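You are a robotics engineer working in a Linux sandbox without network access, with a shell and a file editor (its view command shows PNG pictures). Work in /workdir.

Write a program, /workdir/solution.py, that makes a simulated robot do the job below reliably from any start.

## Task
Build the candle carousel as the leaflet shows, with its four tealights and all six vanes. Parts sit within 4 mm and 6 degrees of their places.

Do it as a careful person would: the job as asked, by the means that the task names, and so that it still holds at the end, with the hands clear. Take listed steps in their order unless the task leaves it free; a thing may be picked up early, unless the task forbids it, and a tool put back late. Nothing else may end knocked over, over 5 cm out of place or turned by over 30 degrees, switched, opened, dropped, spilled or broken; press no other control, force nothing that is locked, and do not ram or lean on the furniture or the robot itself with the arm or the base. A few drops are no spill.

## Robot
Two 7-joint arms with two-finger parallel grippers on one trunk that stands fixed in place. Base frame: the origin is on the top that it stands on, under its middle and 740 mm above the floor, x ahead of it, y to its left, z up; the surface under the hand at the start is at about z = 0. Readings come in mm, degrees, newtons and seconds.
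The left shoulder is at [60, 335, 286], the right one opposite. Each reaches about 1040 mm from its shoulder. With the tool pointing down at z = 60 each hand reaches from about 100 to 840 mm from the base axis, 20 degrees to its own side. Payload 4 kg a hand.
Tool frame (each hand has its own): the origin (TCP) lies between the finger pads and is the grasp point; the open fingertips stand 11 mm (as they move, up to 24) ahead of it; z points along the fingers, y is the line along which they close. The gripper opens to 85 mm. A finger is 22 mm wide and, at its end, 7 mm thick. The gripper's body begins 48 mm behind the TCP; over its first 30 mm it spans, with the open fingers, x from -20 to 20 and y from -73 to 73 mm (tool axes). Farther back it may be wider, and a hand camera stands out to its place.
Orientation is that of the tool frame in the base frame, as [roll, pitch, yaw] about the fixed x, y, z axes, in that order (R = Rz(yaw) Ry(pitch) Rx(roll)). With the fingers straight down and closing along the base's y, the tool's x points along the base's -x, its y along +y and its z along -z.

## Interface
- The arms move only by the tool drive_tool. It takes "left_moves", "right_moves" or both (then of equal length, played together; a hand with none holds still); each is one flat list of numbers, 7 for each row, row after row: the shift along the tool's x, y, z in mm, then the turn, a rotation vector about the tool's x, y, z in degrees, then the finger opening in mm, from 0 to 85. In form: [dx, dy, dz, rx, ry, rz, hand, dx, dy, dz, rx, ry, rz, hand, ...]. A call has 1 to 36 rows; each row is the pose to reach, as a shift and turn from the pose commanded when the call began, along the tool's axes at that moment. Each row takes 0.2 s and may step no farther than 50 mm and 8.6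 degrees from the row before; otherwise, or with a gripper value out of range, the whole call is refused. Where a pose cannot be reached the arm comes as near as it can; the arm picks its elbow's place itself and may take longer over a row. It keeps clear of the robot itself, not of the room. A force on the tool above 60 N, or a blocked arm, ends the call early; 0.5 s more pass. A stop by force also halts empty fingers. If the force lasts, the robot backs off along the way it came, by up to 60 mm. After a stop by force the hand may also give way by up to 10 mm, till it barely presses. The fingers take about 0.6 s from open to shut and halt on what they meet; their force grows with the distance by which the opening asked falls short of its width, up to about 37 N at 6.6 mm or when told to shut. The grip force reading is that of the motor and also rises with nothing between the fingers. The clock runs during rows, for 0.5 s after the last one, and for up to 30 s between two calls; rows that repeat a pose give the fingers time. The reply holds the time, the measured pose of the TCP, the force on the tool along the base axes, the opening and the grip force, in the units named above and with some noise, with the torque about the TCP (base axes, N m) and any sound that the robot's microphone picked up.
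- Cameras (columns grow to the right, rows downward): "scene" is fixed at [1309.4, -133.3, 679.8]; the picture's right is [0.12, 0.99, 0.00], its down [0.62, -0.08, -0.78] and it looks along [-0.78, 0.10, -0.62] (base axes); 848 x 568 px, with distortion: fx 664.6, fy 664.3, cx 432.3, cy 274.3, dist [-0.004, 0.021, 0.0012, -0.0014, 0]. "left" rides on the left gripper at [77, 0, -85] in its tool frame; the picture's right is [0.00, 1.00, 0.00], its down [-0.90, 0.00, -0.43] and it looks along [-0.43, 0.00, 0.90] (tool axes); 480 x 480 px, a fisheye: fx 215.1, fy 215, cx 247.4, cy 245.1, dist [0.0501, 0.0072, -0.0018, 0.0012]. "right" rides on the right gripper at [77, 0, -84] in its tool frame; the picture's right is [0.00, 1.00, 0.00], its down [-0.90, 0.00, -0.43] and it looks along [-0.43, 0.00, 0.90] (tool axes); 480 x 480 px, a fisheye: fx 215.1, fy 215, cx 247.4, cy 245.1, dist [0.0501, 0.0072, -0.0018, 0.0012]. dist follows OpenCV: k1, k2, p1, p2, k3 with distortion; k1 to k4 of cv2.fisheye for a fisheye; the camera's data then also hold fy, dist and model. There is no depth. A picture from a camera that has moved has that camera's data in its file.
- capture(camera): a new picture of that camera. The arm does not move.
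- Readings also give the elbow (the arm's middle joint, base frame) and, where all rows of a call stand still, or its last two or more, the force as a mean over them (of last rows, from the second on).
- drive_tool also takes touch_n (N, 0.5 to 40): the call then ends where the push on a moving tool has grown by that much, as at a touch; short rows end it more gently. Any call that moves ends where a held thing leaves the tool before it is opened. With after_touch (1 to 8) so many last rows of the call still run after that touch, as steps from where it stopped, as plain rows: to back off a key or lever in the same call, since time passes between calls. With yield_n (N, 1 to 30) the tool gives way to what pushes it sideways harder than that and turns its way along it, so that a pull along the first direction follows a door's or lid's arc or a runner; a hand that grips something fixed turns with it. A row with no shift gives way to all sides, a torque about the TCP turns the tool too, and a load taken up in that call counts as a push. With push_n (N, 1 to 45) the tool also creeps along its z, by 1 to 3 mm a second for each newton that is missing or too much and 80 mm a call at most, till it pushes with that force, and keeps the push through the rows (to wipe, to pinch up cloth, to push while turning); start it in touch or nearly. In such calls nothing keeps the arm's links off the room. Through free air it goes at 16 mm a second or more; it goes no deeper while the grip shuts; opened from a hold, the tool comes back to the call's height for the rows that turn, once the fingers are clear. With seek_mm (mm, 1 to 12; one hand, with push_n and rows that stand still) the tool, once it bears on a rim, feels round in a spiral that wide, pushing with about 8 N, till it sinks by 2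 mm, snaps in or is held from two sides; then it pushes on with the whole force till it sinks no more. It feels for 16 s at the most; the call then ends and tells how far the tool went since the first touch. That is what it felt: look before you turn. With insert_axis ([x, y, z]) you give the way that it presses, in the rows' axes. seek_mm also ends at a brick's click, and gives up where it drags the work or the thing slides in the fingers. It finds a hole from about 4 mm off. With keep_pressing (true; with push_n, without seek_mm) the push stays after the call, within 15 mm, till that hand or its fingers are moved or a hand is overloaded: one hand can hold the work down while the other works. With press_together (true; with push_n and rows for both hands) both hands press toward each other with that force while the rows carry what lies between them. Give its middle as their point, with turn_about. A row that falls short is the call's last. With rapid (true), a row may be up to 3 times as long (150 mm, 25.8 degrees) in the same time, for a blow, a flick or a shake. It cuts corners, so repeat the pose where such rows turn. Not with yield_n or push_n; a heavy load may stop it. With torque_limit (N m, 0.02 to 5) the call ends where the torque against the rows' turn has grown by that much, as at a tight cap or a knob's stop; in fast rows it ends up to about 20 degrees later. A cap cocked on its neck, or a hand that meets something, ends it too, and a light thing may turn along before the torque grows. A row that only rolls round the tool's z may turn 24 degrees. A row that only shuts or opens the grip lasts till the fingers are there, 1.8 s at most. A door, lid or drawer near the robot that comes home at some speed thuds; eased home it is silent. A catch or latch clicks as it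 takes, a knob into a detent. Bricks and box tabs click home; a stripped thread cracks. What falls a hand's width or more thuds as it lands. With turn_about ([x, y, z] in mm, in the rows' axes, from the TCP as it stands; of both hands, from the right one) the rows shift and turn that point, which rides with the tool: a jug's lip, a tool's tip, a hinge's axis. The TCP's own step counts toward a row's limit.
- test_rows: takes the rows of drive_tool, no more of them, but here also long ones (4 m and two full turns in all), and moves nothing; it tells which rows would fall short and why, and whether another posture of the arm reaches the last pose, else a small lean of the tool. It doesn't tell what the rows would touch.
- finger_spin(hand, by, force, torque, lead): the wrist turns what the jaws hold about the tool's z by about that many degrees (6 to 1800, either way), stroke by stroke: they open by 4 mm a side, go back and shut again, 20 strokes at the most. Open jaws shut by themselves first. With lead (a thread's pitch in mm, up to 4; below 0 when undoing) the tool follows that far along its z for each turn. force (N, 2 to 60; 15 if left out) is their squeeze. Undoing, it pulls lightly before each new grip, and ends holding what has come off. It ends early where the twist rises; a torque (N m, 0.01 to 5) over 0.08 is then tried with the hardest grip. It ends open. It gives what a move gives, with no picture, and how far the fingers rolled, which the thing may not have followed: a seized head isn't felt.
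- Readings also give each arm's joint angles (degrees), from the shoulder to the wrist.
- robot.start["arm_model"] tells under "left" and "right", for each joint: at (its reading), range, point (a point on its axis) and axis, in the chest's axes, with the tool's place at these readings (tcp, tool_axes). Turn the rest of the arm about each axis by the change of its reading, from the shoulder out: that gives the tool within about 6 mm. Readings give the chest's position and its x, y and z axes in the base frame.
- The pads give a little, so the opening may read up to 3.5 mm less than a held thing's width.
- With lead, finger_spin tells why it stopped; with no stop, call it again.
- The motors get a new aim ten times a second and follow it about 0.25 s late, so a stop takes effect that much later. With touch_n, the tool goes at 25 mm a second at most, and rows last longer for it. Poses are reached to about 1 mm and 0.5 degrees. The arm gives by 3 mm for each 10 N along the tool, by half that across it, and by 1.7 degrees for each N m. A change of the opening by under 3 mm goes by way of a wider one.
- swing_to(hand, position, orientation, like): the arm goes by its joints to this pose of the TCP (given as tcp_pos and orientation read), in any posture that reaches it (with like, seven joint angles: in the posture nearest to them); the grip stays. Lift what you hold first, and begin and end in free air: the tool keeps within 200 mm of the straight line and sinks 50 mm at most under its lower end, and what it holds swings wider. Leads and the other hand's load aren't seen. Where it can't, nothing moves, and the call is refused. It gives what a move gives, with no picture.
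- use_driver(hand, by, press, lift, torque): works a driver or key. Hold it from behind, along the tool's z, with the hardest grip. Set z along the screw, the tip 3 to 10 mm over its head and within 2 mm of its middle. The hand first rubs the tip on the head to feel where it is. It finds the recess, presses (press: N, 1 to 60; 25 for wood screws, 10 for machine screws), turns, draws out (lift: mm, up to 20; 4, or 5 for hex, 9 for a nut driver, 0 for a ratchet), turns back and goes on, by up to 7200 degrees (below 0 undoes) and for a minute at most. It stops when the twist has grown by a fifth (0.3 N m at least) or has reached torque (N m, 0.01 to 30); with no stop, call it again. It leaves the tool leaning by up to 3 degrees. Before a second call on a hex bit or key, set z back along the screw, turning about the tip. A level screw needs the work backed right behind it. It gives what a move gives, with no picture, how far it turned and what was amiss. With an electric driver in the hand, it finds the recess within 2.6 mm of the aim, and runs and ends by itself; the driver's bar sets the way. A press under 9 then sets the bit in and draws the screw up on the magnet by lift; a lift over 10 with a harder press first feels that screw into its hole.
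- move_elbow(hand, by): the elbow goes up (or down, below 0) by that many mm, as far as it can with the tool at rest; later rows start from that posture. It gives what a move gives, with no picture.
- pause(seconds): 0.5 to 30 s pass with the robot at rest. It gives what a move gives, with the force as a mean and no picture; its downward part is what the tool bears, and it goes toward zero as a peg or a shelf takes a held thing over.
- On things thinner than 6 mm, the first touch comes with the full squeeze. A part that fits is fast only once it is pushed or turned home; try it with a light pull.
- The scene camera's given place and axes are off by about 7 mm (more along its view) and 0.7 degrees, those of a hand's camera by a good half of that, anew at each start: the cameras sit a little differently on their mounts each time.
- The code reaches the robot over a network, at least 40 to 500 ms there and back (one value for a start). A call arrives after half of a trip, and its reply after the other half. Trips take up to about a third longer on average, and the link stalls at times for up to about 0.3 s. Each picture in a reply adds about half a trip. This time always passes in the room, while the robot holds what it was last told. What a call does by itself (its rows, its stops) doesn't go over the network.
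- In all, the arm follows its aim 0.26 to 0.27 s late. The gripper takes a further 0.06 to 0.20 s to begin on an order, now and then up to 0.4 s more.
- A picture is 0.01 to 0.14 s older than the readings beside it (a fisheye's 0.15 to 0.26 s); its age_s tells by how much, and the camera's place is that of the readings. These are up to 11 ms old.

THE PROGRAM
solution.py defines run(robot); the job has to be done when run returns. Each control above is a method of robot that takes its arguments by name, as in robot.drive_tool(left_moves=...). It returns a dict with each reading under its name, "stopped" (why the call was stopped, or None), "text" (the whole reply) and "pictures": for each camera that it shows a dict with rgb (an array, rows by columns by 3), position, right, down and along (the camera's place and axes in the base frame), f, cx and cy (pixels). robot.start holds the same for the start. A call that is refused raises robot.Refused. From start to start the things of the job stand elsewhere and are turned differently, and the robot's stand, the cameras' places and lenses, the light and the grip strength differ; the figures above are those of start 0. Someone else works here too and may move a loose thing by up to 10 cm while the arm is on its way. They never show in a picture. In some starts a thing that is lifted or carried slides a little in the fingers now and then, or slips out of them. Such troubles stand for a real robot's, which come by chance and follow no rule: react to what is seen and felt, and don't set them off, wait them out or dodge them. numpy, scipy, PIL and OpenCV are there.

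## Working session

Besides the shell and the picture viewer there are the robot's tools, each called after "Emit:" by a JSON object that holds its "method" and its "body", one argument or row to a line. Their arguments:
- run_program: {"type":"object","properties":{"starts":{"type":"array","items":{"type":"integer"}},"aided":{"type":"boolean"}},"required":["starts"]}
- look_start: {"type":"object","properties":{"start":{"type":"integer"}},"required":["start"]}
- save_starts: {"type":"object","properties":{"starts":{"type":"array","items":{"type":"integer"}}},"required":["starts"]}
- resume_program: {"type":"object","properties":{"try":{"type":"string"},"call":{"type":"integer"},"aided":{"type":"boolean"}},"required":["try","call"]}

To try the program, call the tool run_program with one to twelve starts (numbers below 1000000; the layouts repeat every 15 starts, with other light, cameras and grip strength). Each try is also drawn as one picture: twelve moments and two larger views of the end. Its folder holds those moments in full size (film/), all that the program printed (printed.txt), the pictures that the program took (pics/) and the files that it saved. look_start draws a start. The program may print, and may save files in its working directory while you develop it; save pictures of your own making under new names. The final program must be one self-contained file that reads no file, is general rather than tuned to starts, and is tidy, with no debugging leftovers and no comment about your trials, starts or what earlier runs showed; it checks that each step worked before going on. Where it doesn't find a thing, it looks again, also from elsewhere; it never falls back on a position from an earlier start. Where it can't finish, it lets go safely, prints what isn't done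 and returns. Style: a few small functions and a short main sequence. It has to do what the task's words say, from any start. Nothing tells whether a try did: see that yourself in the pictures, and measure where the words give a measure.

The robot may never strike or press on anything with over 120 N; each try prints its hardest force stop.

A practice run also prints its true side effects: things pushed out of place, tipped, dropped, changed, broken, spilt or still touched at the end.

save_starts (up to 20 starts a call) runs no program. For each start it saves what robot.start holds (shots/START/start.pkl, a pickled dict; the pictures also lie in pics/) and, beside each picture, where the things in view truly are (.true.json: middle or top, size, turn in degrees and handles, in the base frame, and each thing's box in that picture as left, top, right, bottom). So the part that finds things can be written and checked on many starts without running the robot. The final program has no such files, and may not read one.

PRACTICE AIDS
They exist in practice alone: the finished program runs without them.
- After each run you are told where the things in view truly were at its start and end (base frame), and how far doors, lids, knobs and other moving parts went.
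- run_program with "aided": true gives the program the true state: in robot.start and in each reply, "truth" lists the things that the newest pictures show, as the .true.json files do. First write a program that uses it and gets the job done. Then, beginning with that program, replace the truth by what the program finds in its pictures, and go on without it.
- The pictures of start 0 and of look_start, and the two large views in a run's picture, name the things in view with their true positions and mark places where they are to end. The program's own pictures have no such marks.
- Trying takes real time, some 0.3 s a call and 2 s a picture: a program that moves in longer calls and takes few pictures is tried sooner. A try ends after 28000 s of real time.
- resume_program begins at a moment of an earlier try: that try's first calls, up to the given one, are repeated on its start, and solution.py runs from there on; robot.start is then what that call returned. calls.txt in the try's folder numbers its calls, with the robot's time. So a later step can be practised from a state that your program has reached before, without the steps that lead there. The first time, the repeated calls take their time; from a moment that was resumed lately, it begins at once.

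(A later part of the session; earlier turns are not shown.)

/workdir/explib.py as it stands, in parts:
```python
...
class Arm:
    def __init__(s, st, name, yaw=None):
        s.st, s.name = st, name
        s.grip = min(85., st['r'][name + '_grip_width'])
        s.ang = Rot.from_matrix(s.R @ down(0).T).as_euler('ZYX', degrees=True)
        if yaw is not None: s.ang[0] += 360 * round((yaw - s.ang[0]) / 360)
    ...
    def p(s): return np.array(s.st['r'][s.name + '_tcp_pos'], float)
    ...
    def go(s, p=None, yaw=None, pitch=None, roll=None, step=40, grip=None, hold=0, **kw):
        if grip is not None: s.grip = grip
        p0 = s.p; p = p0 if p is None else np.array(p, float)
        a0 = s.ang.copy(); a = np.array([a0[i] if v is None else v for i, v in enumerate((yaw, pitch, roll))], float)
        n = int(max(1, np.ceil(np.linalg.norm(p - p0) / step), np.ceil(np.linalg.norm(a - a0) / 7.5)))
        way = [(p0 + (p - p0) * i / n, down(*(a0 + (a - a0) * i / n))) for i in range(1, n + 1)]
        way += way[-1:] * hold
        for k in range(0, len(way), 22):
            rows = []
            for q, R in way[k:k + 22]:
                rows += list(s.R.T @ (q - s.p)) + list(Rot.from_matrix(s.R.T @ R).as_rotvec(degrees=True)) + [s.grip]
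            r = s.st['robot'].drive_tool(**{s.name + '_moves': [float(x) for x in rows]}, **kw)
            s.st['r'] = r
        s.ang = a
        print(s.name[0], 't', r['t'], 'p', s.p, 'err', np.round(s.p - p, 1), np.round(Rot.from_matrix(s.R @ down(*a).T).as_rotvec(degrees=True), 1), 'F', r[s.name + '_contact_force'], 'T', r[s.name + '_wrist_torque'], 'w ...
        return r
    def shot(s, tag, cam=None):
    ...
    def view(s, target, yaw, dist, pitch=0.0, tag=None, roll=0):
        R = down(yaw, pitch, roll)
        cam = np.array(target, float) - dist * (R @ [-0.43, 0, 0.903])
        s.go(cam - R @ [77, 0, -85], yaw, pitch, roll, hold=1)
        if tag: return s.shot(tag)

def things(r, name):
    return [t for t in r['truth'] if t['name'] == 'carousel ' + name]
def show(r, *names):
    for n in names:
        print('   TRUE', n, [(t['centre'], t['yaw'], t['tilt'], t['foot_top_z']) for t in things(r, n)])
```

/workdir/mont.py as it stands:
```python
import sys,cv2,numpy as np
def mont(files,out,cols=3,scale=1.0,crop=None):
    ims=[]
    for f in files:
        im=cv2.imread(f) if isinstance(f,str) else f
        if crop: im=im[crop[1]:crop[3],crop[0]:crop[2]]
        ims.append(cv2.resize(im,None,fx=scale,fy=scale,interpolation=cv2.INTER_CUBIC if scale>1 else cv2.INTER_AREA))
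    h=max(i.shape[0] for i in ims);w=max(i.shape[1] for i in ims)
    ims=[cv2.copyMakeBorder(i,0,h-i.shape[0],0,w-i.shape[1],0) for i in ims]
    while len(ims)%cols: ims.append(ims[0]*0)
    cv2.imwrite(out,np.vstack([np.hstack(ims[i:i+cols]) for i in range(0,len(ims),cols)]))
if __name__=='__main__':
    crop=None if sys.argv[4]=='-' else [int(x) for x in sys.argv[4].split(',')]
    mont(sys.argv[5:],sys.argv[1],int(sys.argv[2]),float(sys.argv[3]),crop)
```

```bash
cd /workdir; cut -c1-175 runs/003_start0/printed.txt | sed 's/ stop None//; s/ T \[[^]]*\]//' | head -36;  d=runs/003_start0; python3 mont.py v/a.png 3 2 120,100,380,370 $d/my_{base_side,post_own,post_side,hub_own,hub_side,hub_under}.png
```

```text
r t 1.8 p [ 649.1 -352.5  328.2] err [-0.9 -2.5 -1.8] [0.  0.1 0. ] F [0.5, 0.3, 0.5] w 85.2 0.1 j7 167.6 
l t 3.7 p [483.1  27.1 114. ] err [ 1.9  2.6 -2.6] [-0.   0.   0.1] F [0.1, 0.7, 0.3] w 85.1 0.0 j7 150.0 
l t 5.8 p [515.7   0.6 101.7] err [-1.3 -3.2  0.3] [-0.2  0.1  0. ] F [0.6, 0.6, -0.2] w 85.1 0.1 j7 164.0 
l t 9.0 p [488.2  20.  148.8] err [-0.6  0.2  3.2] [ 0.1 -0.  -0.2] F [-0.1, -0.1, -0.1] w 85.1 0.0 j7 99.2 
l t 12.0 p [491.5   9.8 115.2] err [ 0.9 -1.3 -1.4] [ 0.  -0.1  0.1] F [-0.1, 0.5, -0.9] w 85.1 0.1 j7 40.4 
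l t 14.8 p [460.5  37.3 102.7] err [-0.5  1.1  1.3] [-0.  -0.2 -0.3] F [0.0, -0.1, -1.3] w 85.1 0.1 j7 4.7 
l t 17.8 p [489.6  19.9 145.1] err [ 0.4 -0.2 -0.5] [0.  0.1 0.4] F [0.3, -0.6, -0.3] w 85.1 0.1 j7 -49.3 
l t 19.4 p [459.5   2.6 211. ] err [-2.3 -1.7 -0.5] [-0.2 -0.1 -0.3] F [-0.4, 0.0, 0.0] w 85.1 0.0 j7 -64.3 
l t 26.9 p [349.4 302.  329.1] err [-0.6  2.  -0.9] [0.1 0.1 0.2] F [0.0, -0.5, 0.7] w 85.1 0.0 j7 172.5 
r t 30.4 p [480.2  29.6 114.9] err [-1.   5.1 -1.7] [-0.2  0.   0.1] F [0.3, 0.0, -0.3] w 85.2 0.0 j7 88.3 
r t 32.3 p [519.1   1.6 103.3] err [ 2.1 -2.2  1.9] [ 0.2 -0.1 -0.2] F [-0.6, 0.0, -0.5] w 85.2 0.1 j7 109.3 
r t 35.3 p [489.8  19.4 146.7] err [ 0.8 -0.9  1.1] [ 0.1  0.2 -0.1] F [-0.5, -0.9, -0.3] w 85.2 0.1 j7 44.8 
r t 38.3 p [496.7  25.1 115.9] err [-0.1  0.6 -0.7] [-0.2 -0.2  0.1] F [-0.3, -0.8, 0.5] w 85.2 0.1 j7 -12.2 
r t 41.3 p [459.4  36.8 101.7] err [-1.6  0.6  0.3] [0.1 0.2 0.1] F [-0.3, -0.1, 0.2] w 85.2 0.0 j7 -86.5 
r t 44.3 p [489.6  18.  145.5] err [ 0.6 -1.7 -0.1] [ 0.   0.1 -0. ] F [-0.6, 0.0, 0.5] w 85.2 0.1 j7 -117.9 
r t 47.3 p [461.3  37.1 210.5] err [-0.5  1.4 -1. ] [ 0.1 -0.3  0.2] F [-0.8, -0.6, -0.1] w 85.2 0.1 j7 -83.8 
r t 50.6 p [ 648.6 -198.   303.3] err [-1.4  2.   3.3] [-0.1 -0.  -0.1] F [-0.9, -0.6, -0.1] w 85.2 0.0 j7 -45.6 
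r t 53.9 p [538.7 -21.8 112.2] err [ 2.  -1.8 -1.9] [ 0.1  0.3 -0.2] F [0.5, 0.2, -0.4] w 85.2 0.1 j7 -46.2 
r t 55.9 p [534.2 -18.  187.7] err [ 1.2 -1.1 -0.9] [-0.1 -0.2  0.2] F [0.6, 0.7, -0.3] w 85.2 0.1 j7 -53.5 
l t 57.8 p [186.7 239.3 300. ] err [ 1.7 -0.7  0. ] [ 0.1  0.  -0.2] F [-0.3, 0.2, -0.7] w 40.7 0.1 j7 165.7 
l t 59.7 p [186.9 241.  164.4] err [1.9 1.  9.4] [ 0.2 -0.  -0.2] F [-0.5, -0.2, 0.0] w 40.5 0.0 j7 175.2 
l t 60.6 p [187.3 240.6 162.6] err [ 2.3  0.6 37.6] [ 0.1 -0.1 -0.3] F [0.4, -0.9, 0.7] w 40.5 0.1 j7 175.1 
l t 61.9 p [186.4 240.9 163.4] err [-0.9  0.3  0.8] [ 0.1 -0.   0.3] F [0.6, 0.1, 0.0] w 8.8 37.3 j7 174.5 
l t 62.9 p [184.6 239.7 166.1] err [-0.4 -0.3  1.1] [ 0.2 -0.1 -0.2] F [0.1, -0.1, -0.3] w 8.8 37.0 j7 174.1 
l t 64.6 p [181.7 241.7 300. ] err [-2.9  2.   0. ] [-0.3  0.5  0.3] F [-0.3, 0.2, 0.1] w 8.8 36.8 j7 166.5 
l t 67.8 p [489.4  16.5 300.3] err [ 0.4 -3.5  0.3] [ 0.1 -0.2 -0.2] F [-0.9, 0.3, 0.8] w 8.8 36.1 j7 100.9 
l t 69.3 p [491.9  19.9 195.4] err [ 2.9 -0.1 -0.6] [ 0.  -0.3 -0.2] F [0.1, 0.1, 3.6] w 8.8 36.8 j7 103.2 
   TRUE post [([147.0, 175.0, 81.0], 150.0, 0, [9.0, 152.0]), ([492.0, 20.0, 114.0], -131.0, 1, [42.0, 185.0])]
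l t 71.0 p [492.7  22.7 298.4] err [ 0.8  2.8 -1.6] [0.1 0.3 0.3] F [0.6, 0.3, -0.8] w 8.8 37.3 j7 101.1 
l t 74.1 p [184.9 239.3 303.4] err [-0.1 -0.7  3.4] [-0.3  0.1 -0. ] F [0.7, -0.1, -0.3] w 8.8 36.3 j7 165.7 
l t 75.8 p [190.6 235.8 174.5] err [ 5.6 -4.2 19.5] [ 0.1 -0.5 -0.1] F [-0.4, 0.1, 29.6] w 8.8 36.8 j7 168.0 
l t 77.0 p [190.7 236.2 174.4] err [ 5.7 -3.8 19.4] [-0.  -0.7  0. ] F [-0.1, -0.8, 34.1] w 8.8 36.7 j7 172.4 
l t 78.1 p [191.1 235.9 174.6] err [ 6.1 -4.1 50.6] [ 0.1 -0.5 -0.1] F [-0.4, 0.2, 3.0] w 8.8 36.7 j7 173.0 stop stopped in row 1 (left hand): the force on
l t 79.4 p [191.2 236.2 174. ] err [ 0.1  0.3 -0.6] [-0.2  0.  -0.1] F [-0.6, -0.2, -0.2] w 40.8 0.1 j7 174.7 
l t 80.9 p [183.7 240.3 300. ] err [-1.3  0.3  0. ] [ 0.1 -0.3 -0.1] F [0.8, -0.1, -0.1] w 40.8 0.1 j7 164.4 
l t 82.5 p [291.1 284.9 300.4] err [1.1 1.9 0.4] [0.  0.2 0.3] F [0.9, -0.1, -0.2] w 40.8 0.0 j7 175.3 
```

View /workdir/v/a.png

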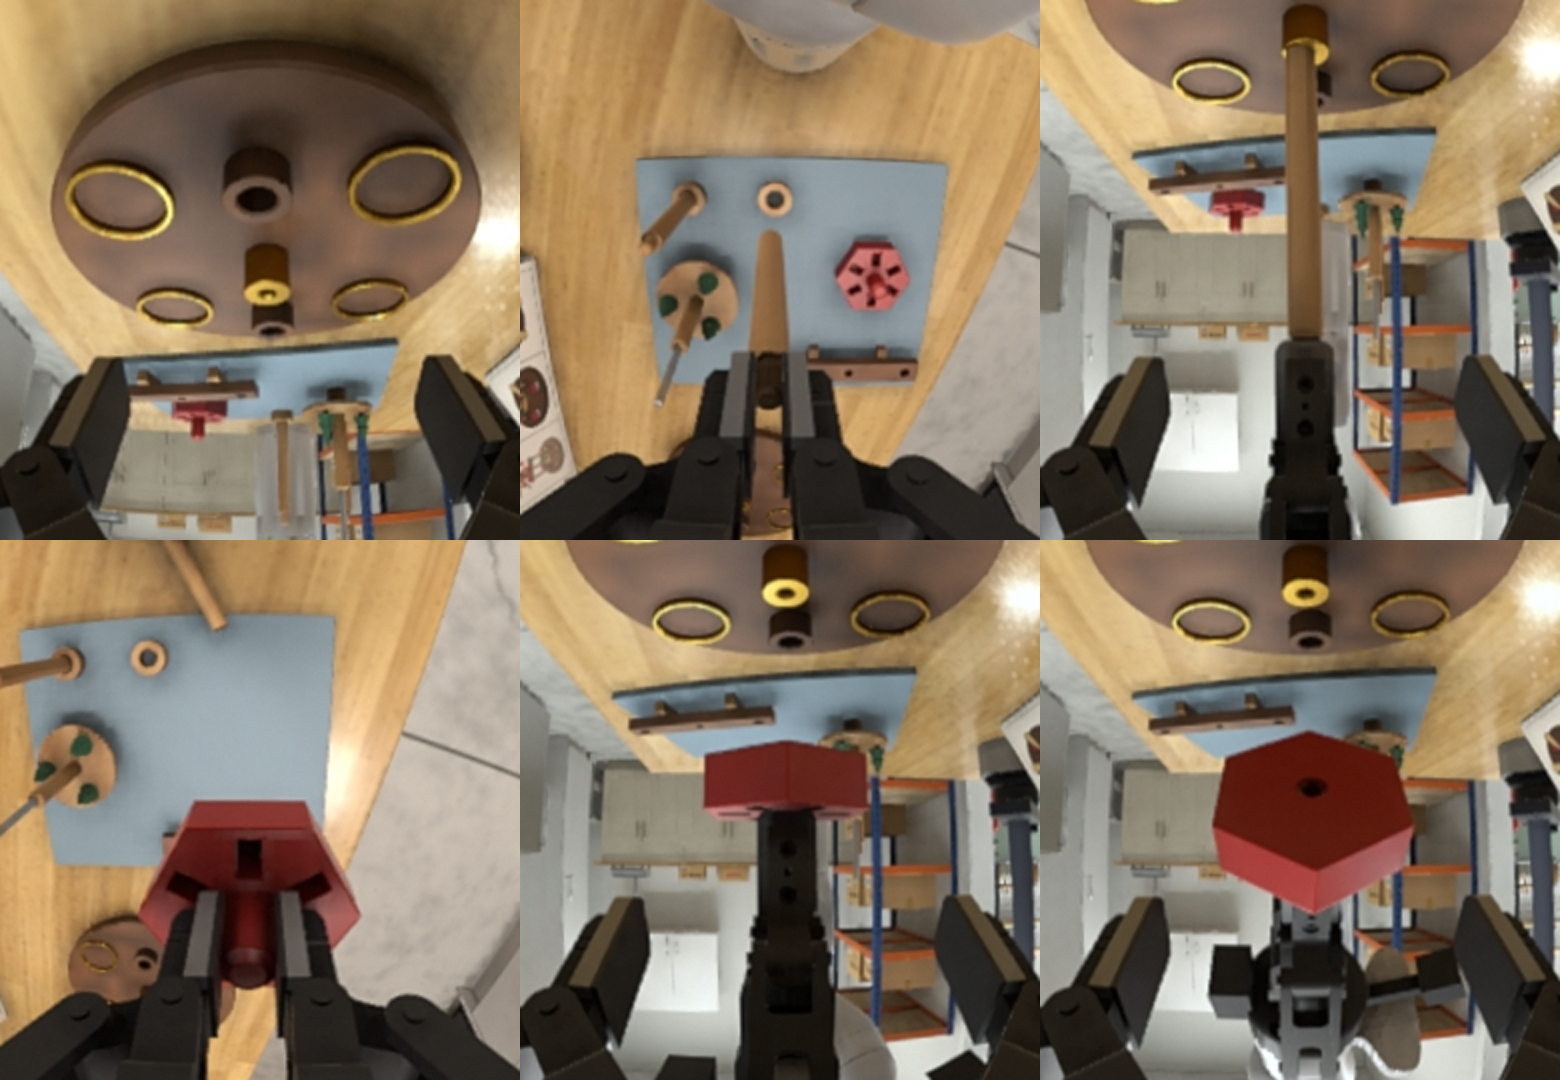

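```bash
cd /workdir; python3 - <<'EOF'
s=open('explib.py').read()
s=s.replace("        s.ang = Rot.from_matrix(s.R @","        s.cp, s.cR = s.p, s.R\n        s.ang = Rot.from_matrix(s.R @")
s=s.replace("p0 = s.p; p = p0","p0 = s.cp; p = p0")
s=s.replace("list(s.R.T @ (q - s.p)) + list(Rot.from_matrix(s.R.T @ R)","list(s.cR.T @ (q - s.cp)) + list(Rot.from_matrix(s.cR.T @ R)")
s=s.replace("            s.st['r'] = r\n        s.ang","            s.st['r'] = r\n            s.cp, s.cR = (s.p, s.R) if r['stopped'] else (q, R)\n        s.ang")
s=s.replace("'T', r[s.name + '_wrist_torque'], ","")
open('explib.py','w').write(s)
EOF
cat explib.py > solution.py; cat >> solution.py <<'EOF'

def run(robot):
    st = {'robot': robot, 'r': robot.start}
    L, R = Arm(st, 'left'), Arm(st, 'right')
    T = robot.start
    c = lambda n, i=0: np.array(things(T, n)[i]['centre'])
    yw = lambda n, i=0: things(T, n)[i]['yaw']
    B = c('base')
    L.go([480, 30, 200], 40)
    L.go(); L.go(hold=4)
    st['r'] = robot.pause(seconds=2); print(L.p)
    for d in [(0.5, 0, 0), (0.5, 0, 0), (0.5, 0, 0), (0.5, 0, 0), (-0.5, 0, 0), (-0.5, 0, 0), (-0.5, 0, 0), (-0.5, 0, 0), (0, 1, 0), (0, 1, 0), (0, -1, 0), (0, -1, 0), (0, 0, -10), (0, 0, -10), (0, 0, -10), (0, 0, 10)]:
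        L.go(L.cp + d)
    L.go([480, 30, 100], step=5)
    L.go([400, 100, 200]); L.go([480, 30, 200]);L.go([480, 130, 200], step=10); L.go([480, 30, 200], step=10)
    L.go([350, 250, 300])
    R.go([650, -200, 300], -220, 0)
    S = B + [0, 0, 150]
    R.view(S, -220, 150, -60)
    def grab(p, z, yaw, op=40):
        L.go([L.cp[0], L.cp[1], 300])
        L.go([p[0], p[1], 300], yaw, grip=op)
        L.go([p[0], p[1], z + 30], hold=1)
        L.go([p[0], p[1], z], step=15, hold=1)
        L.go(grip=0, hold=2)
        L.go([p[0], p[1], z + 40], step=10)
    def back(p, z, yaw):
        L.go([L.cp[0], L.cp[1], 300])
        L.go([p[0], p[1], 300], yaw)
        L.go([p[0], p[1], z + 30], hold=1)
        L.go([p[0], p[1], z - 1], touch_n=5)
        L.go(grip=40, hold=2)
        L.go([p[0], p[1], 300])
    def showpart(tag, dz):
        L.go([L.cp[0], L.cp[1], 300], hold=1)
        L.shot(tag + '_own')
        L.go([S[0], S[1], 300], 50)
        L.go(S + [0, 0, dz], 50, hold=1)
        show(R.shot(tag + '_side'), tag)
    grab(c('bridge'), 40, 60); showpart('bridge', 10); back(c('bridge'), 40, 60)
    R.view(S, -220, 190, -60)
    grab(c('spindle'), 125, 60); showpart('spindle', 70)
    L.go(S + [0, 0, 130], hold=1); show(R.shot('spindle_side2'), 'spindle')
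    L.go([350, 250, 330])
    R.go([650, -200, 300], -220, 0)
    v = c('vane', 2); a = np.radians(yw('vane', 2)); v = v - 28 * np.array([np.cos(a), np.sin(a), 0])
    R.go([v[0], v[1], 120], yw('vane', 2), grip=26)
    R.go([v[0], v[1], 70], hold=1); R.shot('vane_pre')
    R.go([v[0], v[1], 47], step=10, hold=1); R.shot('vane_pre2')
    R.go(grip=0, hold=2); R.shot('vane_grip')
    R.go([v[0], v[1], 90], step=10, hold=1); R.shot('vane_own')
    R.go([v[0], v[1], 300])
    L.go([B[0], B[1], 250], 60); L.go([B[0], B[1], 175], hold=1); L.shot('spindle_over')
    L.go([B[0], B[1], 120], touch_n=5); show(L.shot('spindle_in'), 'spindle')
    L.go(grip=85, hold=3); L.go([B[0], B[1], 300]); show(L.shot('spindle_free'), 'spindle')
    S = np.array([620, -60, 250.])
    L.view(S, -20, 140, -60)
    R.go(S + [0, 0, 15], -110, hold=1); show(L.shot('vane_side'), 'vane')
    R.go(S + [0, 0, 15], -20, hold=1); L.shot('vane_end')
EOF
```

```text
(no output)
```

Emit:
{"method": "run_program", "body": {
  "starts": [0],
  "aided": true
}}

```text
start 0: the program ran to its end; ended at 132 s after 86 calls; force stops 0; side effects: spin vane is still touched; picture: runs/004_start0/film.png
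truly, at the start (base frame, mm): carousel base middle [489.0, 20.0, 21.0], turned 144.0 degrees; carousel vane middle [827.0, -200.0, 22.0], turned -36.0 degrees; carousel vane middle [800.0, -238.0, 22.0], turned -36.0 degrees; carousel vane middle [773.0, -275.0, 22.0], turned -36.0 degrees; carousel vane middle [747.0, -312.0, 22.0], turned -36.0 degrees; carousel vane middle [720.0, -350.0, 22.0], turned -36.0 degrees; carousel vane middle [693.0, -387.0, 22.0], turned -36.0 degrees; carousel tealight middle [731.0, -143.0, 17.0], turned 144.0 degrees; carousel tealight middle [690.0, -200.0, 17.0], turned 144.0 degrees; carousel tealight middle [649.0, -257.0, 17.0], turned 144.0 degrees; carousel tealight middle [608.0, -314.0, 17.0], turned 144.0 degrees; carousel post middle [147.0, 175.0, 81.0], turned 150.0 degrees; carousel post middle [185.0, 240.0, 81.0], turned 150.0 degrees; carousel spindle middle [228.0, 134.0, 96.0], turned 150.0 degrees; carousel bridge middle [369.0, 220.0, 27.0], turned -120.0 degrees; carousel hub middle [290.0, 283.0, 32.0], turned 150.0 degrees
truly, at the end (base frame, mm): carousel base middle [489.0, 20.0, 21.0], turned 144.0 degrees; carousel vane middle [827.0, -200.0, 22.0], turned -36.0 degrees; carousel vane middle [800.0, -237.0, 22.0], turned -36.0 degrees; carousel vane middle [642.0, -67.0, 136.0], turned -23.0 degrees; carousel vane middle [747.0, -312.0, 22.0], turned -36.0 degrees; carousel vane middle [720.0, -349.0, 22.0], turned -36.0 degrees; carousel vane middle [693.0, -387.0, 22.0], turned -36.0 degrees; carousel tealight middle [730.0, -143.0, 17.0], turned 144.0 degrees; carousel tealight middle [690.0, -200.0, 17.0], turned 144.0 degrees; carousel tealight middle [649.0, -257.0, 17.0], turned 144.0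 degrees; carousel tealight middle [608.0, -314.0, 17.0], turned 144.0 degrees; carousel post middle [147.0, 174.0, 81.0], turned 150.0 degrees; carousel post middle [185.0, 239.0, 81.0], turned 150.0 degrees; carousel spindle middle [512.0, -124.0, 23.0], turned 88.0 degrees; carousel bridge middle [370.0, 222.0, 27.0], turned -120.0 degrees; carousel hub middle [290.0, 283.0, 32.0], turned 150.0 degrees
2 -3.2] [-0.  -0.   0.1] F [0.5, 0.4, -0.4] w 14.0 37.1 j7 113.9 stop None 
r t 96.5 p [ 647.8 -201.4  301.6] err [-2.2 -1.4  1.6] [-0.2 -0.2  0.2] F [-0.3, -0.5, 0.3] w 85.2 0.1 j7 -51.7 stop None 
r t 102.9 p [ 749.8 -258.8  122.4] err [-0.5 -0.3  2.4] [-0.  -0.2  0.1] F [0.2, -0.1, 0.3] w 26.1 0.2 j7 130.5 stop None 
r t 104.2 p [ 752.2 -259.8   72.7] err [ 1.9 -1.3  2.7] [-0.1 -0.3 -0.1] F [0.3, -0.4, 0.4] w 26.1 0.1 j7 129.6 stop None 
r t 106.0 p [ 751.8 -259.5   50.3] err [ 1.5 -1.   3.3] [-0.  -0.2 -0.1] F [-0.3, -0.1, 0.5] w 26.1 0.0 j7 129.1 stop None 
r t 108.0 p [ 751.7 -259.5   50.2] err [ 1.4 -1.   3.2] [-0.  -0.2  0. ] F [-0.2, -0.4, -0.1] w 6.8 36.7 j7 129.1 stop None 
r t 110.2 p [ 750.8 -258.6   92.4] err [ 0.5 -0.1  2.4] [-0.  -0.2  0. ] F [0.2, -0.2, -0.7] w 6.8 36.7 j7 129.9 stop None 
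r t 112.1 p [ 751.4 -261.5  224.6] err [  1.1  -3.  -75.4] [-0.3 -0.5  0. ] F [0.6, -0.5, 0.4] w 6.8 36.6 j7 138.0 stop None 
l t 114.7 p [487.2  18.4 249.7] err [-1.8 -1.6 -0.3] [ 0.  -0.1 -0.1] F [0.1, 0.0, -1.4] w 14.0 37.0 j7 67.5 stop None 
l t 116.0 p [485.7  19.9 174.1] err [-3.3 -0.1 -0.9] [ 0.  -0.1 -0.1] F [0.4, -0.2, -0.7] w 14.0 37.0 j7 65.0 stop None 
l t 117.8 p [485.7  19.6 166. ] err [-3.3 -0.4 46. ] [-0.  -0.  -0.1] F [0.4, 0.0, 0.4] w 14.0 36.6 j7 64.7 stop stopped in row 1 (left hand): the force on the tool changed by as much as was asked; the commanded pose now lies on the row's line, as far along as the tool got 
   TRUE spindle [([487.0, 23.0, 127.0], 144.0, 1, [41.0, 213.0])]
l t 119.6 p [486.6  19.6 166.6] err [0.9 0.  0.6] [-0.  -0.  -0.1] F [0.1, 0.6, 0.4] w 85.2 0.0 j7 64.9 stop None 
l t 121.2 p [491.7  17.5 298.6] err [ 2.7 -2.5 -1.4] [-0.1 -0.  -0.1] F [0.4, 0.4, 0.0] w 85.2 0.0 j7 69.6 stop None 
   TRUE spindle [([574.0, -233.0, 25.0], 173.0, 105, [-49.0, 98.0])]
l t 125.3 p [598.2 -52.1 286.7] err [ 4.  -1.5  1.4] [ 0.2 -0.3  0. ] F [0.0, -0.9, 0.5] w 85.2 0.1 j7 56.6 stop None 
r t 128.4 p [622.1 -66.3 188.5] err [  2.1  -6.3 -76.5] [ 0.1 -0.1  0.2] F [3.2, -1.6, 0.6] w 6.8 36.8 j7 40.3 stop None 
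   TRUE vane [([827.0, -200.0, 22.0], -36.0, 4, [4.0, 39.0]), ([800.0, -237.0, 22.0], -36.0, 4, [4.0, 39.0]), ([613.0, -91.0, 160.0], -110.0, 4, [142.0, 178.0]), ([747.0, -312.0, 22.0], -36.0, 4, [4.0, 39.0]), ([720.0, -349.0, 22.0], -36.0, 4, [4.0, 39.0]), ([693.0, -387.0, 22.0], -36.0, 4, [4.0, 39.0])]
r t 132.0 p [619.  -56.1 166.1] err [ -1.    3.9 -98.9] [-3.1  4.5 -2.2] F [33.0, 16.1, -3.1] w 6.8 36.5 j7 120.9 stop None
```

```bash
cd /workdir; cut -c1-150 runs/004_start0/printed.txt | sed 's/ stop None//; s/ F \[[^]]*\]//; s/ w .*j7/ j7/' | head -52;  d=runs/004_start0; python3 mont.py v/a.png 4 1.6 120,60,380,370 $d/my_{bridge_own,bridge_side,spindle_own,spindle_side,spindle_side2,spindle_in,vane_pre2,vane_own}.png
```

```text
l t 1.9 p [480.   26.7 200.6] err [ 0.  -3.3  0.6] [0.3 0.3 0.1] j7 91.7 
l t 2.8 p [479.5  27.2 200.8] err [-0.5 -2.8  0.8] [ 0.2  0.2 -0.1] j7 91.8 
l t 4.5 p [479.6  27.2 200.7] err [-0.4 -2.8  0.7] [ 0.2  0.2 -0.1] j7 91.8 
[479.6  27.2 200.7]
l t 8.1 p [479.9  28.5 200.6] err [-0.6 -1.5  0.6] [ 0.2  0.2 -0.1] j7 91.9 
l t 9.0 p [480.8  28.5 199.5] err [-0.2 -1.5 -0.5] [ 0.2  0.2 -0.1] j7 92.0 
l t 9.9 p [481.9  29.3 199.9] err [ 0.4 -0.7 -0.1] [ 0.2  0.2 -0.1] j7 92.2 
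l t 10.8 p [481.8  29.3 199.7] err [-0.2 -0.7 -0.3] [ 0.2  0.2 -0.1] j7 92.1 
l t 11.7 p [481.8  29.3 199.8] err [ 0.3 -0.7 -0.2] [ 0.2  0.2 -0.1] j7 92.1 
l t 12.6 p [480.9  29.3 199.5] err [-0.1 -0.7 -0.5] [ 0.2  0.2 -0.1] j7 92.1 
l t 13.5 p [481.   29.3 199.7] err [ 0.5 -0.7 -0.3] [ 0.2  0.2 -0.1] j7 92.1 
l t 14.5 p [481.   29.3 199.6] err [ 1.  -0.7 -0.4] [ 0.2  0.2 -0.1] j7 92.1 
l t 15.4 p [481.   30.4 199.3] err [ 1.  -0.6 -0.7] [ 0.2  0.2 -0.1] j7 92.2 
l t 16.3 p [480.1  31.5 200.9] err [ 0.1 -0.5  0.9] [ 0.2  0.1 -0.1] j7 92.2 
l t 17.2 p [480.1  30.4 199.5] err [ 0.1 -0.6 -0.5] [ 0.2  0.2 -0.1] j7 92.1 
l t 18.1 p [480.5  28.9 199.9] err [ 0.5 -1.1 -0.1] [0.2 0.2 0. ] j7 92.0 
l t 18.9 p [479.8  30.2 190.6] err [-0.2  0.2  0.6] [0.2 0.2 0. ] j7 91.8 
l t 19.8 p [480.1  29.8 180.2] err [ 0.1 -0.2  0.2] [0.2 0.2 0. ] j7 91.5 
l t 20.7 p [478.8  29.2 170.8] err [-1.2 -0.8  0.8] [ 0.2  0.2 -0.1] j7 91.0 
l t 21.6 p [478.8  29.  181.4] err [-1.2 -1.   1.4] [ 0.1  0.1 -0.1] j7 91.3 
l t 25.6 p [480.4  29.9  99.8] err [ 0.4 -0.1 -0.2] [ 0.1 -0.  -0.1] j7 88.8 
l t 27.1 p [401.6  98.4 199.4] err [ 1.6 -1.6 -0.6] [ 0.1 -0.2 -0. ] j7 93.0 
l t 28.4 p [482.3  29.3 199.2] err [ 2.3 -0.7 -0.8] [ 0.2  0.2 -0.1] j7 91.5 
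l t 31.1 p [480.5 131.4 199.4] err [ 0.5  1.4 -0.6] [ 0.1 -0.1 -0.1] j7 102.1 
l t 33.8 p [478.6  30.6 200. ] err [-1.4  0.6  0. ] [0.2 0.1 0. ] j7 91.7 
l t 36.1 p [348.5 249.4 300.4] err [-1.5 -0.6  0.4] [-0.  -0.1 -0. ] j7 124.4 
r t 43.6 p [ 650.6 -199.8  299.5] err [ 0.6  0.2 -0.5] [0.1 0.2 0.1] j7 -52.2 
r t 46.0 p [517.4  -4.5 206.9] err [-0.3 -0.4 -0.2] [-0.2 -0.1  0.1] j7 -59.1 
l t 47.0 p [348.6 249.2 300.3] err [-1.4 -0.8  0.3] [ 0.1 -0.  -0.1] j7 124.2 
l t 48.8 p [368.9 218.7 300.7] err [-0.1 -1.3  0.7] [0.2 0.2 0. ] j7 97.3 
l t 50.9 p [371.2 218.4  71.3] err [ 2.2 -1.6  1.3] [0.1 0.  0. ] j7 80.3 
l t 52.2 p [369.8 219.2  40.1] err [ 0.8 -0.8  0.1] [ 0.1 -0.1  0. ] j7 77.2 
l t 53.9 p [369.6 219.3  39.9] err [ 0.6 -0.7 -0.1] [ 0.1 -0.1  0. ] j7 77.2 
l t 55.4 p [368.4 219.8  80.3] err [-0.6 -0.2  0.3] [ 0.2 -0.1  0. ] j7 80.7 
l t 57.5 p [367.8 219.4 301.5] err [-1.2 -0.6  1.5] [ 0.1 -0.1  0. ] j7 97.3 
l t 60.5 p [488.8  22.3 301.1] err [-0.2  2.3  1.1] [0.1 0.1 0.1] j7 82.6 
l t 62.7 p [489.4  19.  177.7] err [ 0.4 -1.  -3.3] [0.1 0.1 0.1] j7 79.2 
   TRUE bridge [([489.0, 19.0, 165.0], -130.0, 0, [159.0, 171.0])]
l t 64.5 p [485.9  20.6 297.5] err [-3.1  0.6 -2.5] [-0.   0.1  0.1] j7 82.2 
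l t 66.4 p [367.3 221.7 298.1] err [-1.7  1.7 -1.9] [-0.   0.1 -0. ] j7 98.0 
l t 68.5 p [366.2 221.7  70.1] err [-2.8  1.7  0.1] [-0.1  0.1 -0.1] j7 79.8 
l t 70.7 p [369.7 222.   41.6] err [0.7 2.  2.6] [-0.1  0.   0. ] j7 77.3 stop stopped in row 1 (left hand): the force 
l t 72.0 p [370.8 221.8  42.6] err [ 1.1 -0.2  1. ] [-0.1  0.   0. ] j7 77.4 
l t 74.2 p [367.8 217.7 301.2] err [-1.2 -2.3  1.2] [-0.2 -0.1  0. ] j7 97.1 
r t 75.5 p [547.6 -29.9 210.1] err [-0.6 -0.2 -0.1] [-0.2 -0.2  0. ] j7 -61.6 
l t 76.4 p [367.6 217.6 300.7] err [-1.4 -2.4  0.7] [-0.1  0.   0. ] j7 97.0 
l t 78.1 p [230.5 133.3 299.9] err [ 2.5 -0.7 -0.1] [ 0.2 -0.3 -0. ] j7 77.9 
l t 79.8 p [228.2 133.3 155.5] err [ 0.2 -0.7  0.5] [ 0.1 -0.1  0. ] j7 56.9 
l t 81.1 p [228.1 128.7 132.5] err [ 0.1 -5.3  7.5] [-0.1 -0.4 -0. ] j7 50.2 
l t 82.8 p [226.  130.  132.4] err [-2.  -4.   7.4] [ 0.5  0.7 -0.1] j7 51.1 
l t 84.3 p [225.6 131.8 164.7] err [-2.4 -2.2 -0.3] [-0.1  0.1  0. ] j7 58.5 
l t 86.0 p [229.4 131.  300.1] err [ 1.4 -3.   0.1] [-0.   0.1 -0. ] j7 77.7 
```

View /workdir/v/a.png

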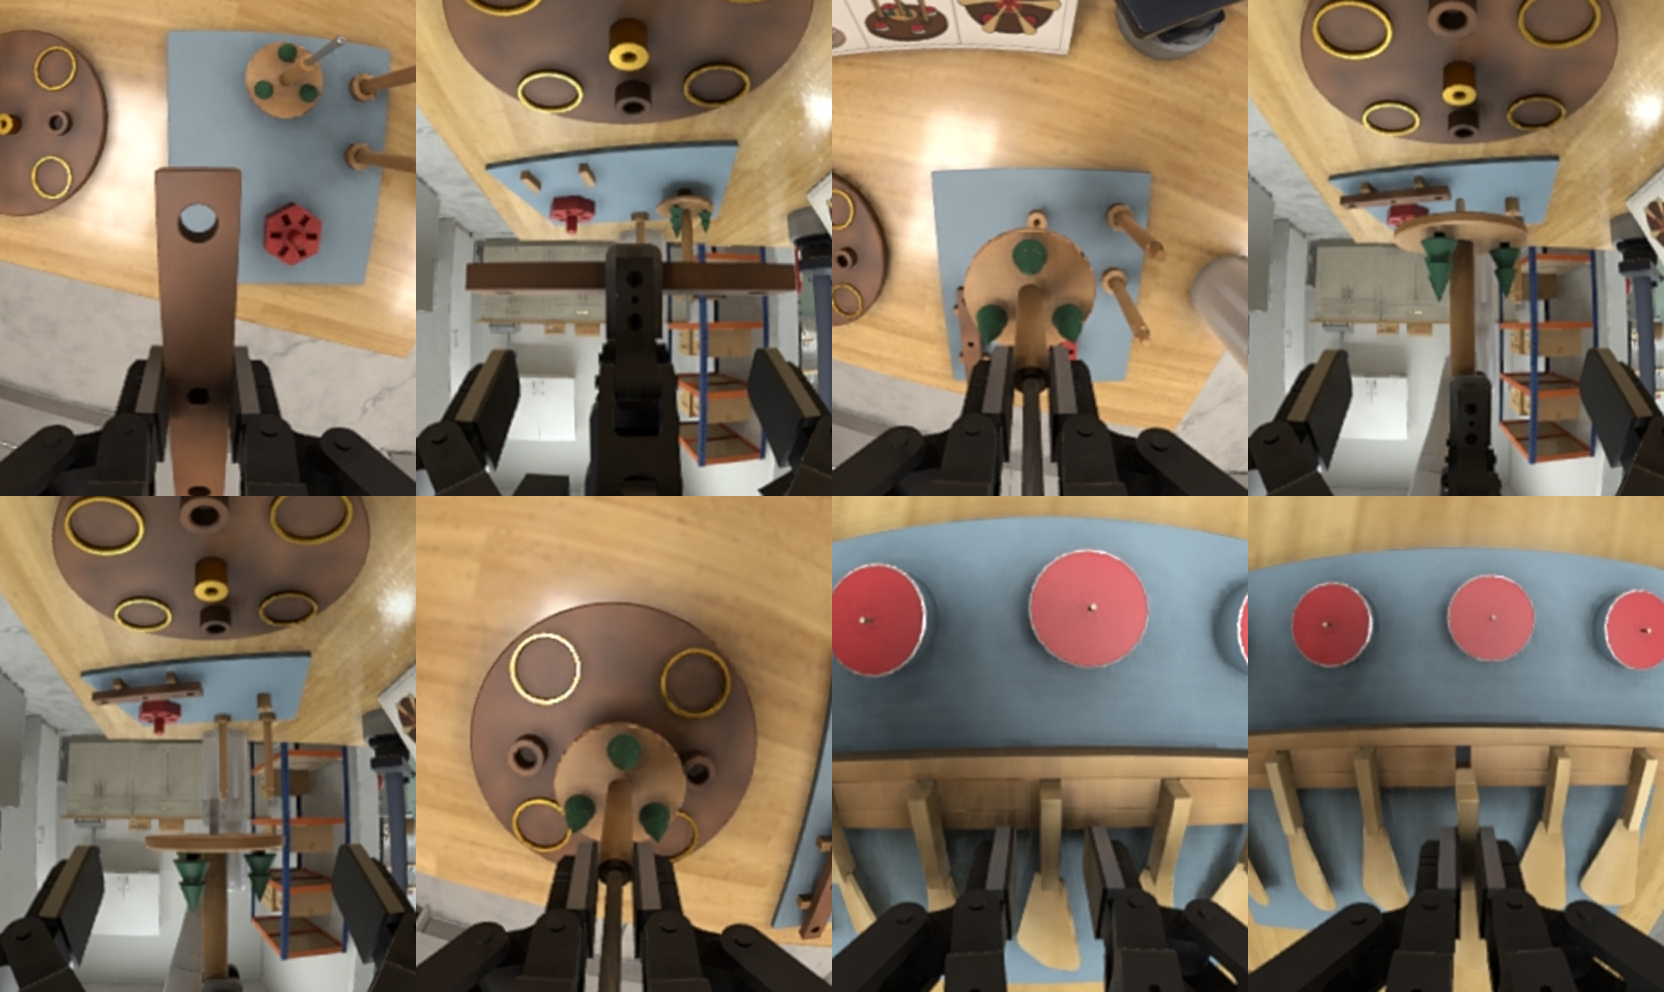

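```bash
cd /workdir; cat > geo.py <<'EOF'
# development tools: measure shapes from saved pictures
import numpy as np, cv2, pickle
from scipy.spatial.transform import Rotation as Rot
from scipy.optimize import least_squares
from scipy.ndimage import map_coordinates
def load(run, tag): return pickle.load(open(f'runs/{run}/{tag}.pkl','rb'))
def camof(pic, d=np.zeros(6)):
    R=np.array([pic['right'],pic['down'],pic['along']],float).T
    u,_,v=np.linalg.svd(R);R=u@v
    return np.array(pic['position'])+R@d[:3], R@Rot.from_rotvec(d[3:],degrees=True).as_matrix()
def proj(pic,P,d=np.zeros(6)):
    c,R=camof(pic,d); q=(np.asarray(P,float)-c)@R
    r=np.hypot(q[...,0],q[...,1])+1e-9; th=np.arctan2(r,q[...,2]); k=pic['dist']; t2=th*th
    s=th*(1+t2*(k[0]+t2*(k[1]+t2*(k[2]+t2*k[3]))))/r
    return np.stack([pic['f']*s*q[...,0]+pic['cx'],pic['fy']*s*q[...,1]+pic['cy']],-1)
def plane_view(pic,o,ex,ey,w,h,res,d=np.zeros(6),grid=10):
    xs=np.arange(-w/2,w/2,res);ys=np.arange(-h/2,h/2,res)
    P=np.array(o,float)+xs[None,:,None]*np.array(ex)-ys[:,None,None]*np.array(ey)
    uv=proj(pic,P,d).astype(np.float32)
    im=cv2.remap(pic['rgb'],uv[...,0],uv[...,1],cv2.INTER_CUBIC)[...,::-1].copy()
    im=(255*(im/255.)**0.7).astype(np.uint8)
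    if grid:
        for g in np.arange(-300,300,grid):
            x=int(round((g+w/2)/res)); y=int(round((h/2-g)/res))
            for g2 in np.arange(-300,300,grid):
                cv2.circle(im,(x,int(round((h/2-g2)/res))),1,(0,255,0) if g*g2 else (255,255,0),-1)
            cv2.putText(im,str(int(g)),(x-8,12),0,0.4,(255,255,255),1); cv2.putText(im,str(int(g)),(2,y+4),0,0.4,(255,255,255),1)
    return im
def circ(x,y,z,r,n=None):
    n=n or 40; a=np.arange(n)*2*np.pi/n
    return np.c_[x+r*np.cos(a),y+r*np.sin(a),z+0*a],np.c_[-np.sin(a),np.cos(a),0*a]
def seg(a,b,n=10):
    a,b=np.array(a,float),np.array(b,float);t=(np.arange(n)+1.)/(n+1)
    return a+t[:,None]*(b-a),np.tile((b-a)/np.linalg.norm(b-a),(n,1))
def tube(PT,rho,c):
    P,T=PT;n=np.cross(T,P-c);n/=np.linalg.norm(n,axis=1)[:,None]
    return np.r_[P+rho*n,P-rho*n],np.r_[T,T]
def edges(pic,uv,n,rng):
    s=np.arange(-rng-1,rng+1.01,0.25);t=np.c_[-n[:,1],n[:,0]]
    im=pic.setdefault('f32',np.sqrt(pic['rgb'].astype(np.float32))*16)
    prof=0
    for k in(-1,0,1):
        q=(uv+k*t)[:,None]+s[None,:,None]*n[:,None];q=q.astype(np.float32)
        prof=prof+cv2.remap(im,q[...,0],q[...,1],cv2.INTER_CUBIC)/3
    g=np.linalg.norm(prof[:,4:]-prof[:,:-4],axis=2);s=s[2:-2]
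    pk=(g[:,1:-1]>=g[:,:-2])&(g[:,1:-1]>g[:,2:])
    sc=np.where(pk,g[:,1:-1]*np.exp(-.5*(s[1:-1]/rng)**2),0);j=sc.argmax(1)+1;i=np.arange(len(g))
    a,b,c=g[i,j-1],g[i,j],g[i,j+1]
    return s[j]+.25*.5*(a-c)/np.minimum(a-2*b+c,-1e-6),np.where(sc.max(1)>0,b,0)
def fit(pics,model,x0,free,ranges=(4,3,2,1.5,1.5),verbose=True):
    """model(x,pic)->(P,T,delta,ok)"""
    x=dict(x0)
    for rng in ranges:
        obs=[]
        for p in pics:
            P,T,d,ok=model(x,p);uv=proj(p,P,d);t=proj(p,P+.1*T,d)-uv;t/=np.linalg.norm(t,axis=1)[:,None]
            n=np.c_[-t[:,1],t[:,0]];s,g=edges(p,uv,n,rng);ok=ok&(g>10)&(np.hypot(*(uv-240).T)<235)
            obs.append((uv+s[:,None]*n,n,ok))
        def res(v):
            y={**x,**dict(zip(free,v))};out=[]
            for p,(q,n,ok) in zip(pics,obs):
                P,T,d,_=model(y,p);out.append(((proj(p,P,d)-q)*n).sum(1)[ok])
            return np.concatenate(out+[0.02*(v-[x0[k] for k in free])])
        r=least_squares(res,[x[k] for k in free],loss='cauchy',f_scale=rng/5,max_nfev=15)
        x.update(zip(free,r.x))
    if verbose: print({k:round(float(x[k]),2) for k in free},'med',np.median(abs(r.fun)).round(3),len(r.fun))
    return x
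def draw(pic,P,d,ok=None,sc=4,box=None):
    uv=proj(pic,P,d);uv=uv if ok is None else uv[ok]
    x0,y0,x1,y1=box or (*np.maximum(uv.min(0)-8,0).astype(int),*(uv.max(0)+8).astype(int))
    im=cv2.resize(pic['rgb'][y0:y1,x0:x1,::-1],None,fx=sc,fy=sc,interpolation=cv2.INTER_CUBIC)
    for u,v in uv: cv2.circle(im,(int(round(((u-x0+.5)*sc-.5))),int(round(((v-y0+.5)*sc-.5)))),1,(0,255,0),-1)
    return im
EOF
cat > m_base.py <<'EOF'
from geo import *
from mont import mont
import sys
pics=[load('003_start0',f'cal{h}{i}') for h in 'LR' for i in range(7)]
def dl(x,p): h=p['hand'][0]; return np.array([x[h+str(i)] for i in range(6)])
def model(x,p):
    d=dl(x,p);c,_=camof(p,d);R=Rot.from_euler('z',x['yaw'],degrees=True).as_matrix();o=np.array([x['x'],x['y'],x['z']]);cl=(c-o)@R
    L=[circ(0,0,x['zp'],x['R'],60),circ(0,0,42,x['rb'],16),circ(0,0,42,x['rbi'],10)]
    for s in(-1,1):
        L+=[circ(s*x['sx'],0,x['zs'],x['rs'],16),circ(s*x['sx'],0,x['zs'],x['rsi'],16)]
        for t in(-1,1): L.append(tube(circ(s*x['ax'],t*x['ay'],x['zr'],x['rr'],24),x['rho'],cl))
    P=np.concatenate([a for a,b in L])@R.T+o;T=np.concatenate([b for a,b in L])@R.T
    uv=proj(p,P,d);ok=~((uv[:,1]>280)&(abs(uv[:,0]-247)>60))&(uv[:,1]<390)
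    return P,T,d,ok
x=dict(x=489,y=20,z=0,yaw=144,zp=14,R=105,rb=10,rbi=4,sx=60,zs=32,rs=13,rsi=8,ax=45,ay=62,zr=16,rr=22,rho=1.8,**{h+str(i):0. for h in'lr' for i in range(6)})
if __name__=='__main__':
    cam=[h+str(i) for h in'lr' for i in range(6)]
    import os
    if os.path.exists('xb.pkl'): x=pickle.load(open('xb.pkl','rb'))
    else: x=fit(pics,model,x,cam+['ax','ay'],(10,8,6,5,4))
    x=fit(pics,model,x,[k for k in x if k!='z'],(3,2,2,1.5,1.5))
    pickle.dump(x,open('xb.pkl','wb'))
    mont([draw(p,*[model(x,p)[i] for i in(0,2,3)],sc=3) for p in (pics[1],pics[7])],'v/a.png',2)
EOF
python3 m_base.py
```

```text
{'l0': 3.95, 'l1': -3.6, 'l2': 4.19, 'l3': 0.18, 'l4': -0.4, 'l5': -0.1, 'r0': -4.09, 'r1': -0.38, 'r2': 1.07, 'r3': -0.33, 'r4': -0.27, 'r5': 0.31, 'ax': 49.7, 'ay': 59.0} med 1.172 4384
{'x': 489.42, 'y': 18.93, 'yaw': 144.39, 'zp': 18.04, 'R': 105.44, 'rb': 10.92, 'rbi': 4.13, 'sx': 58.29, 'zs': 34.69, 'rs': 12.62, 'rsi': 7.52, 'ax': 48.7, 'ay': 57.82, 'zr': 22.3, 'rr': 21.55, 'rho': 0.01, 'l0': 1.78, 'l1': -2.18, 'l2': 1.01, 'l3': 0.39, 'l4': 0.15, 'l5': -0.32, 'r0': -5.24, 'r1': 2.69, 'r2': -1.9, 'r3': 0.23, 'r4': 0.04, 'r5': 0.24} med 0.358 4391
```

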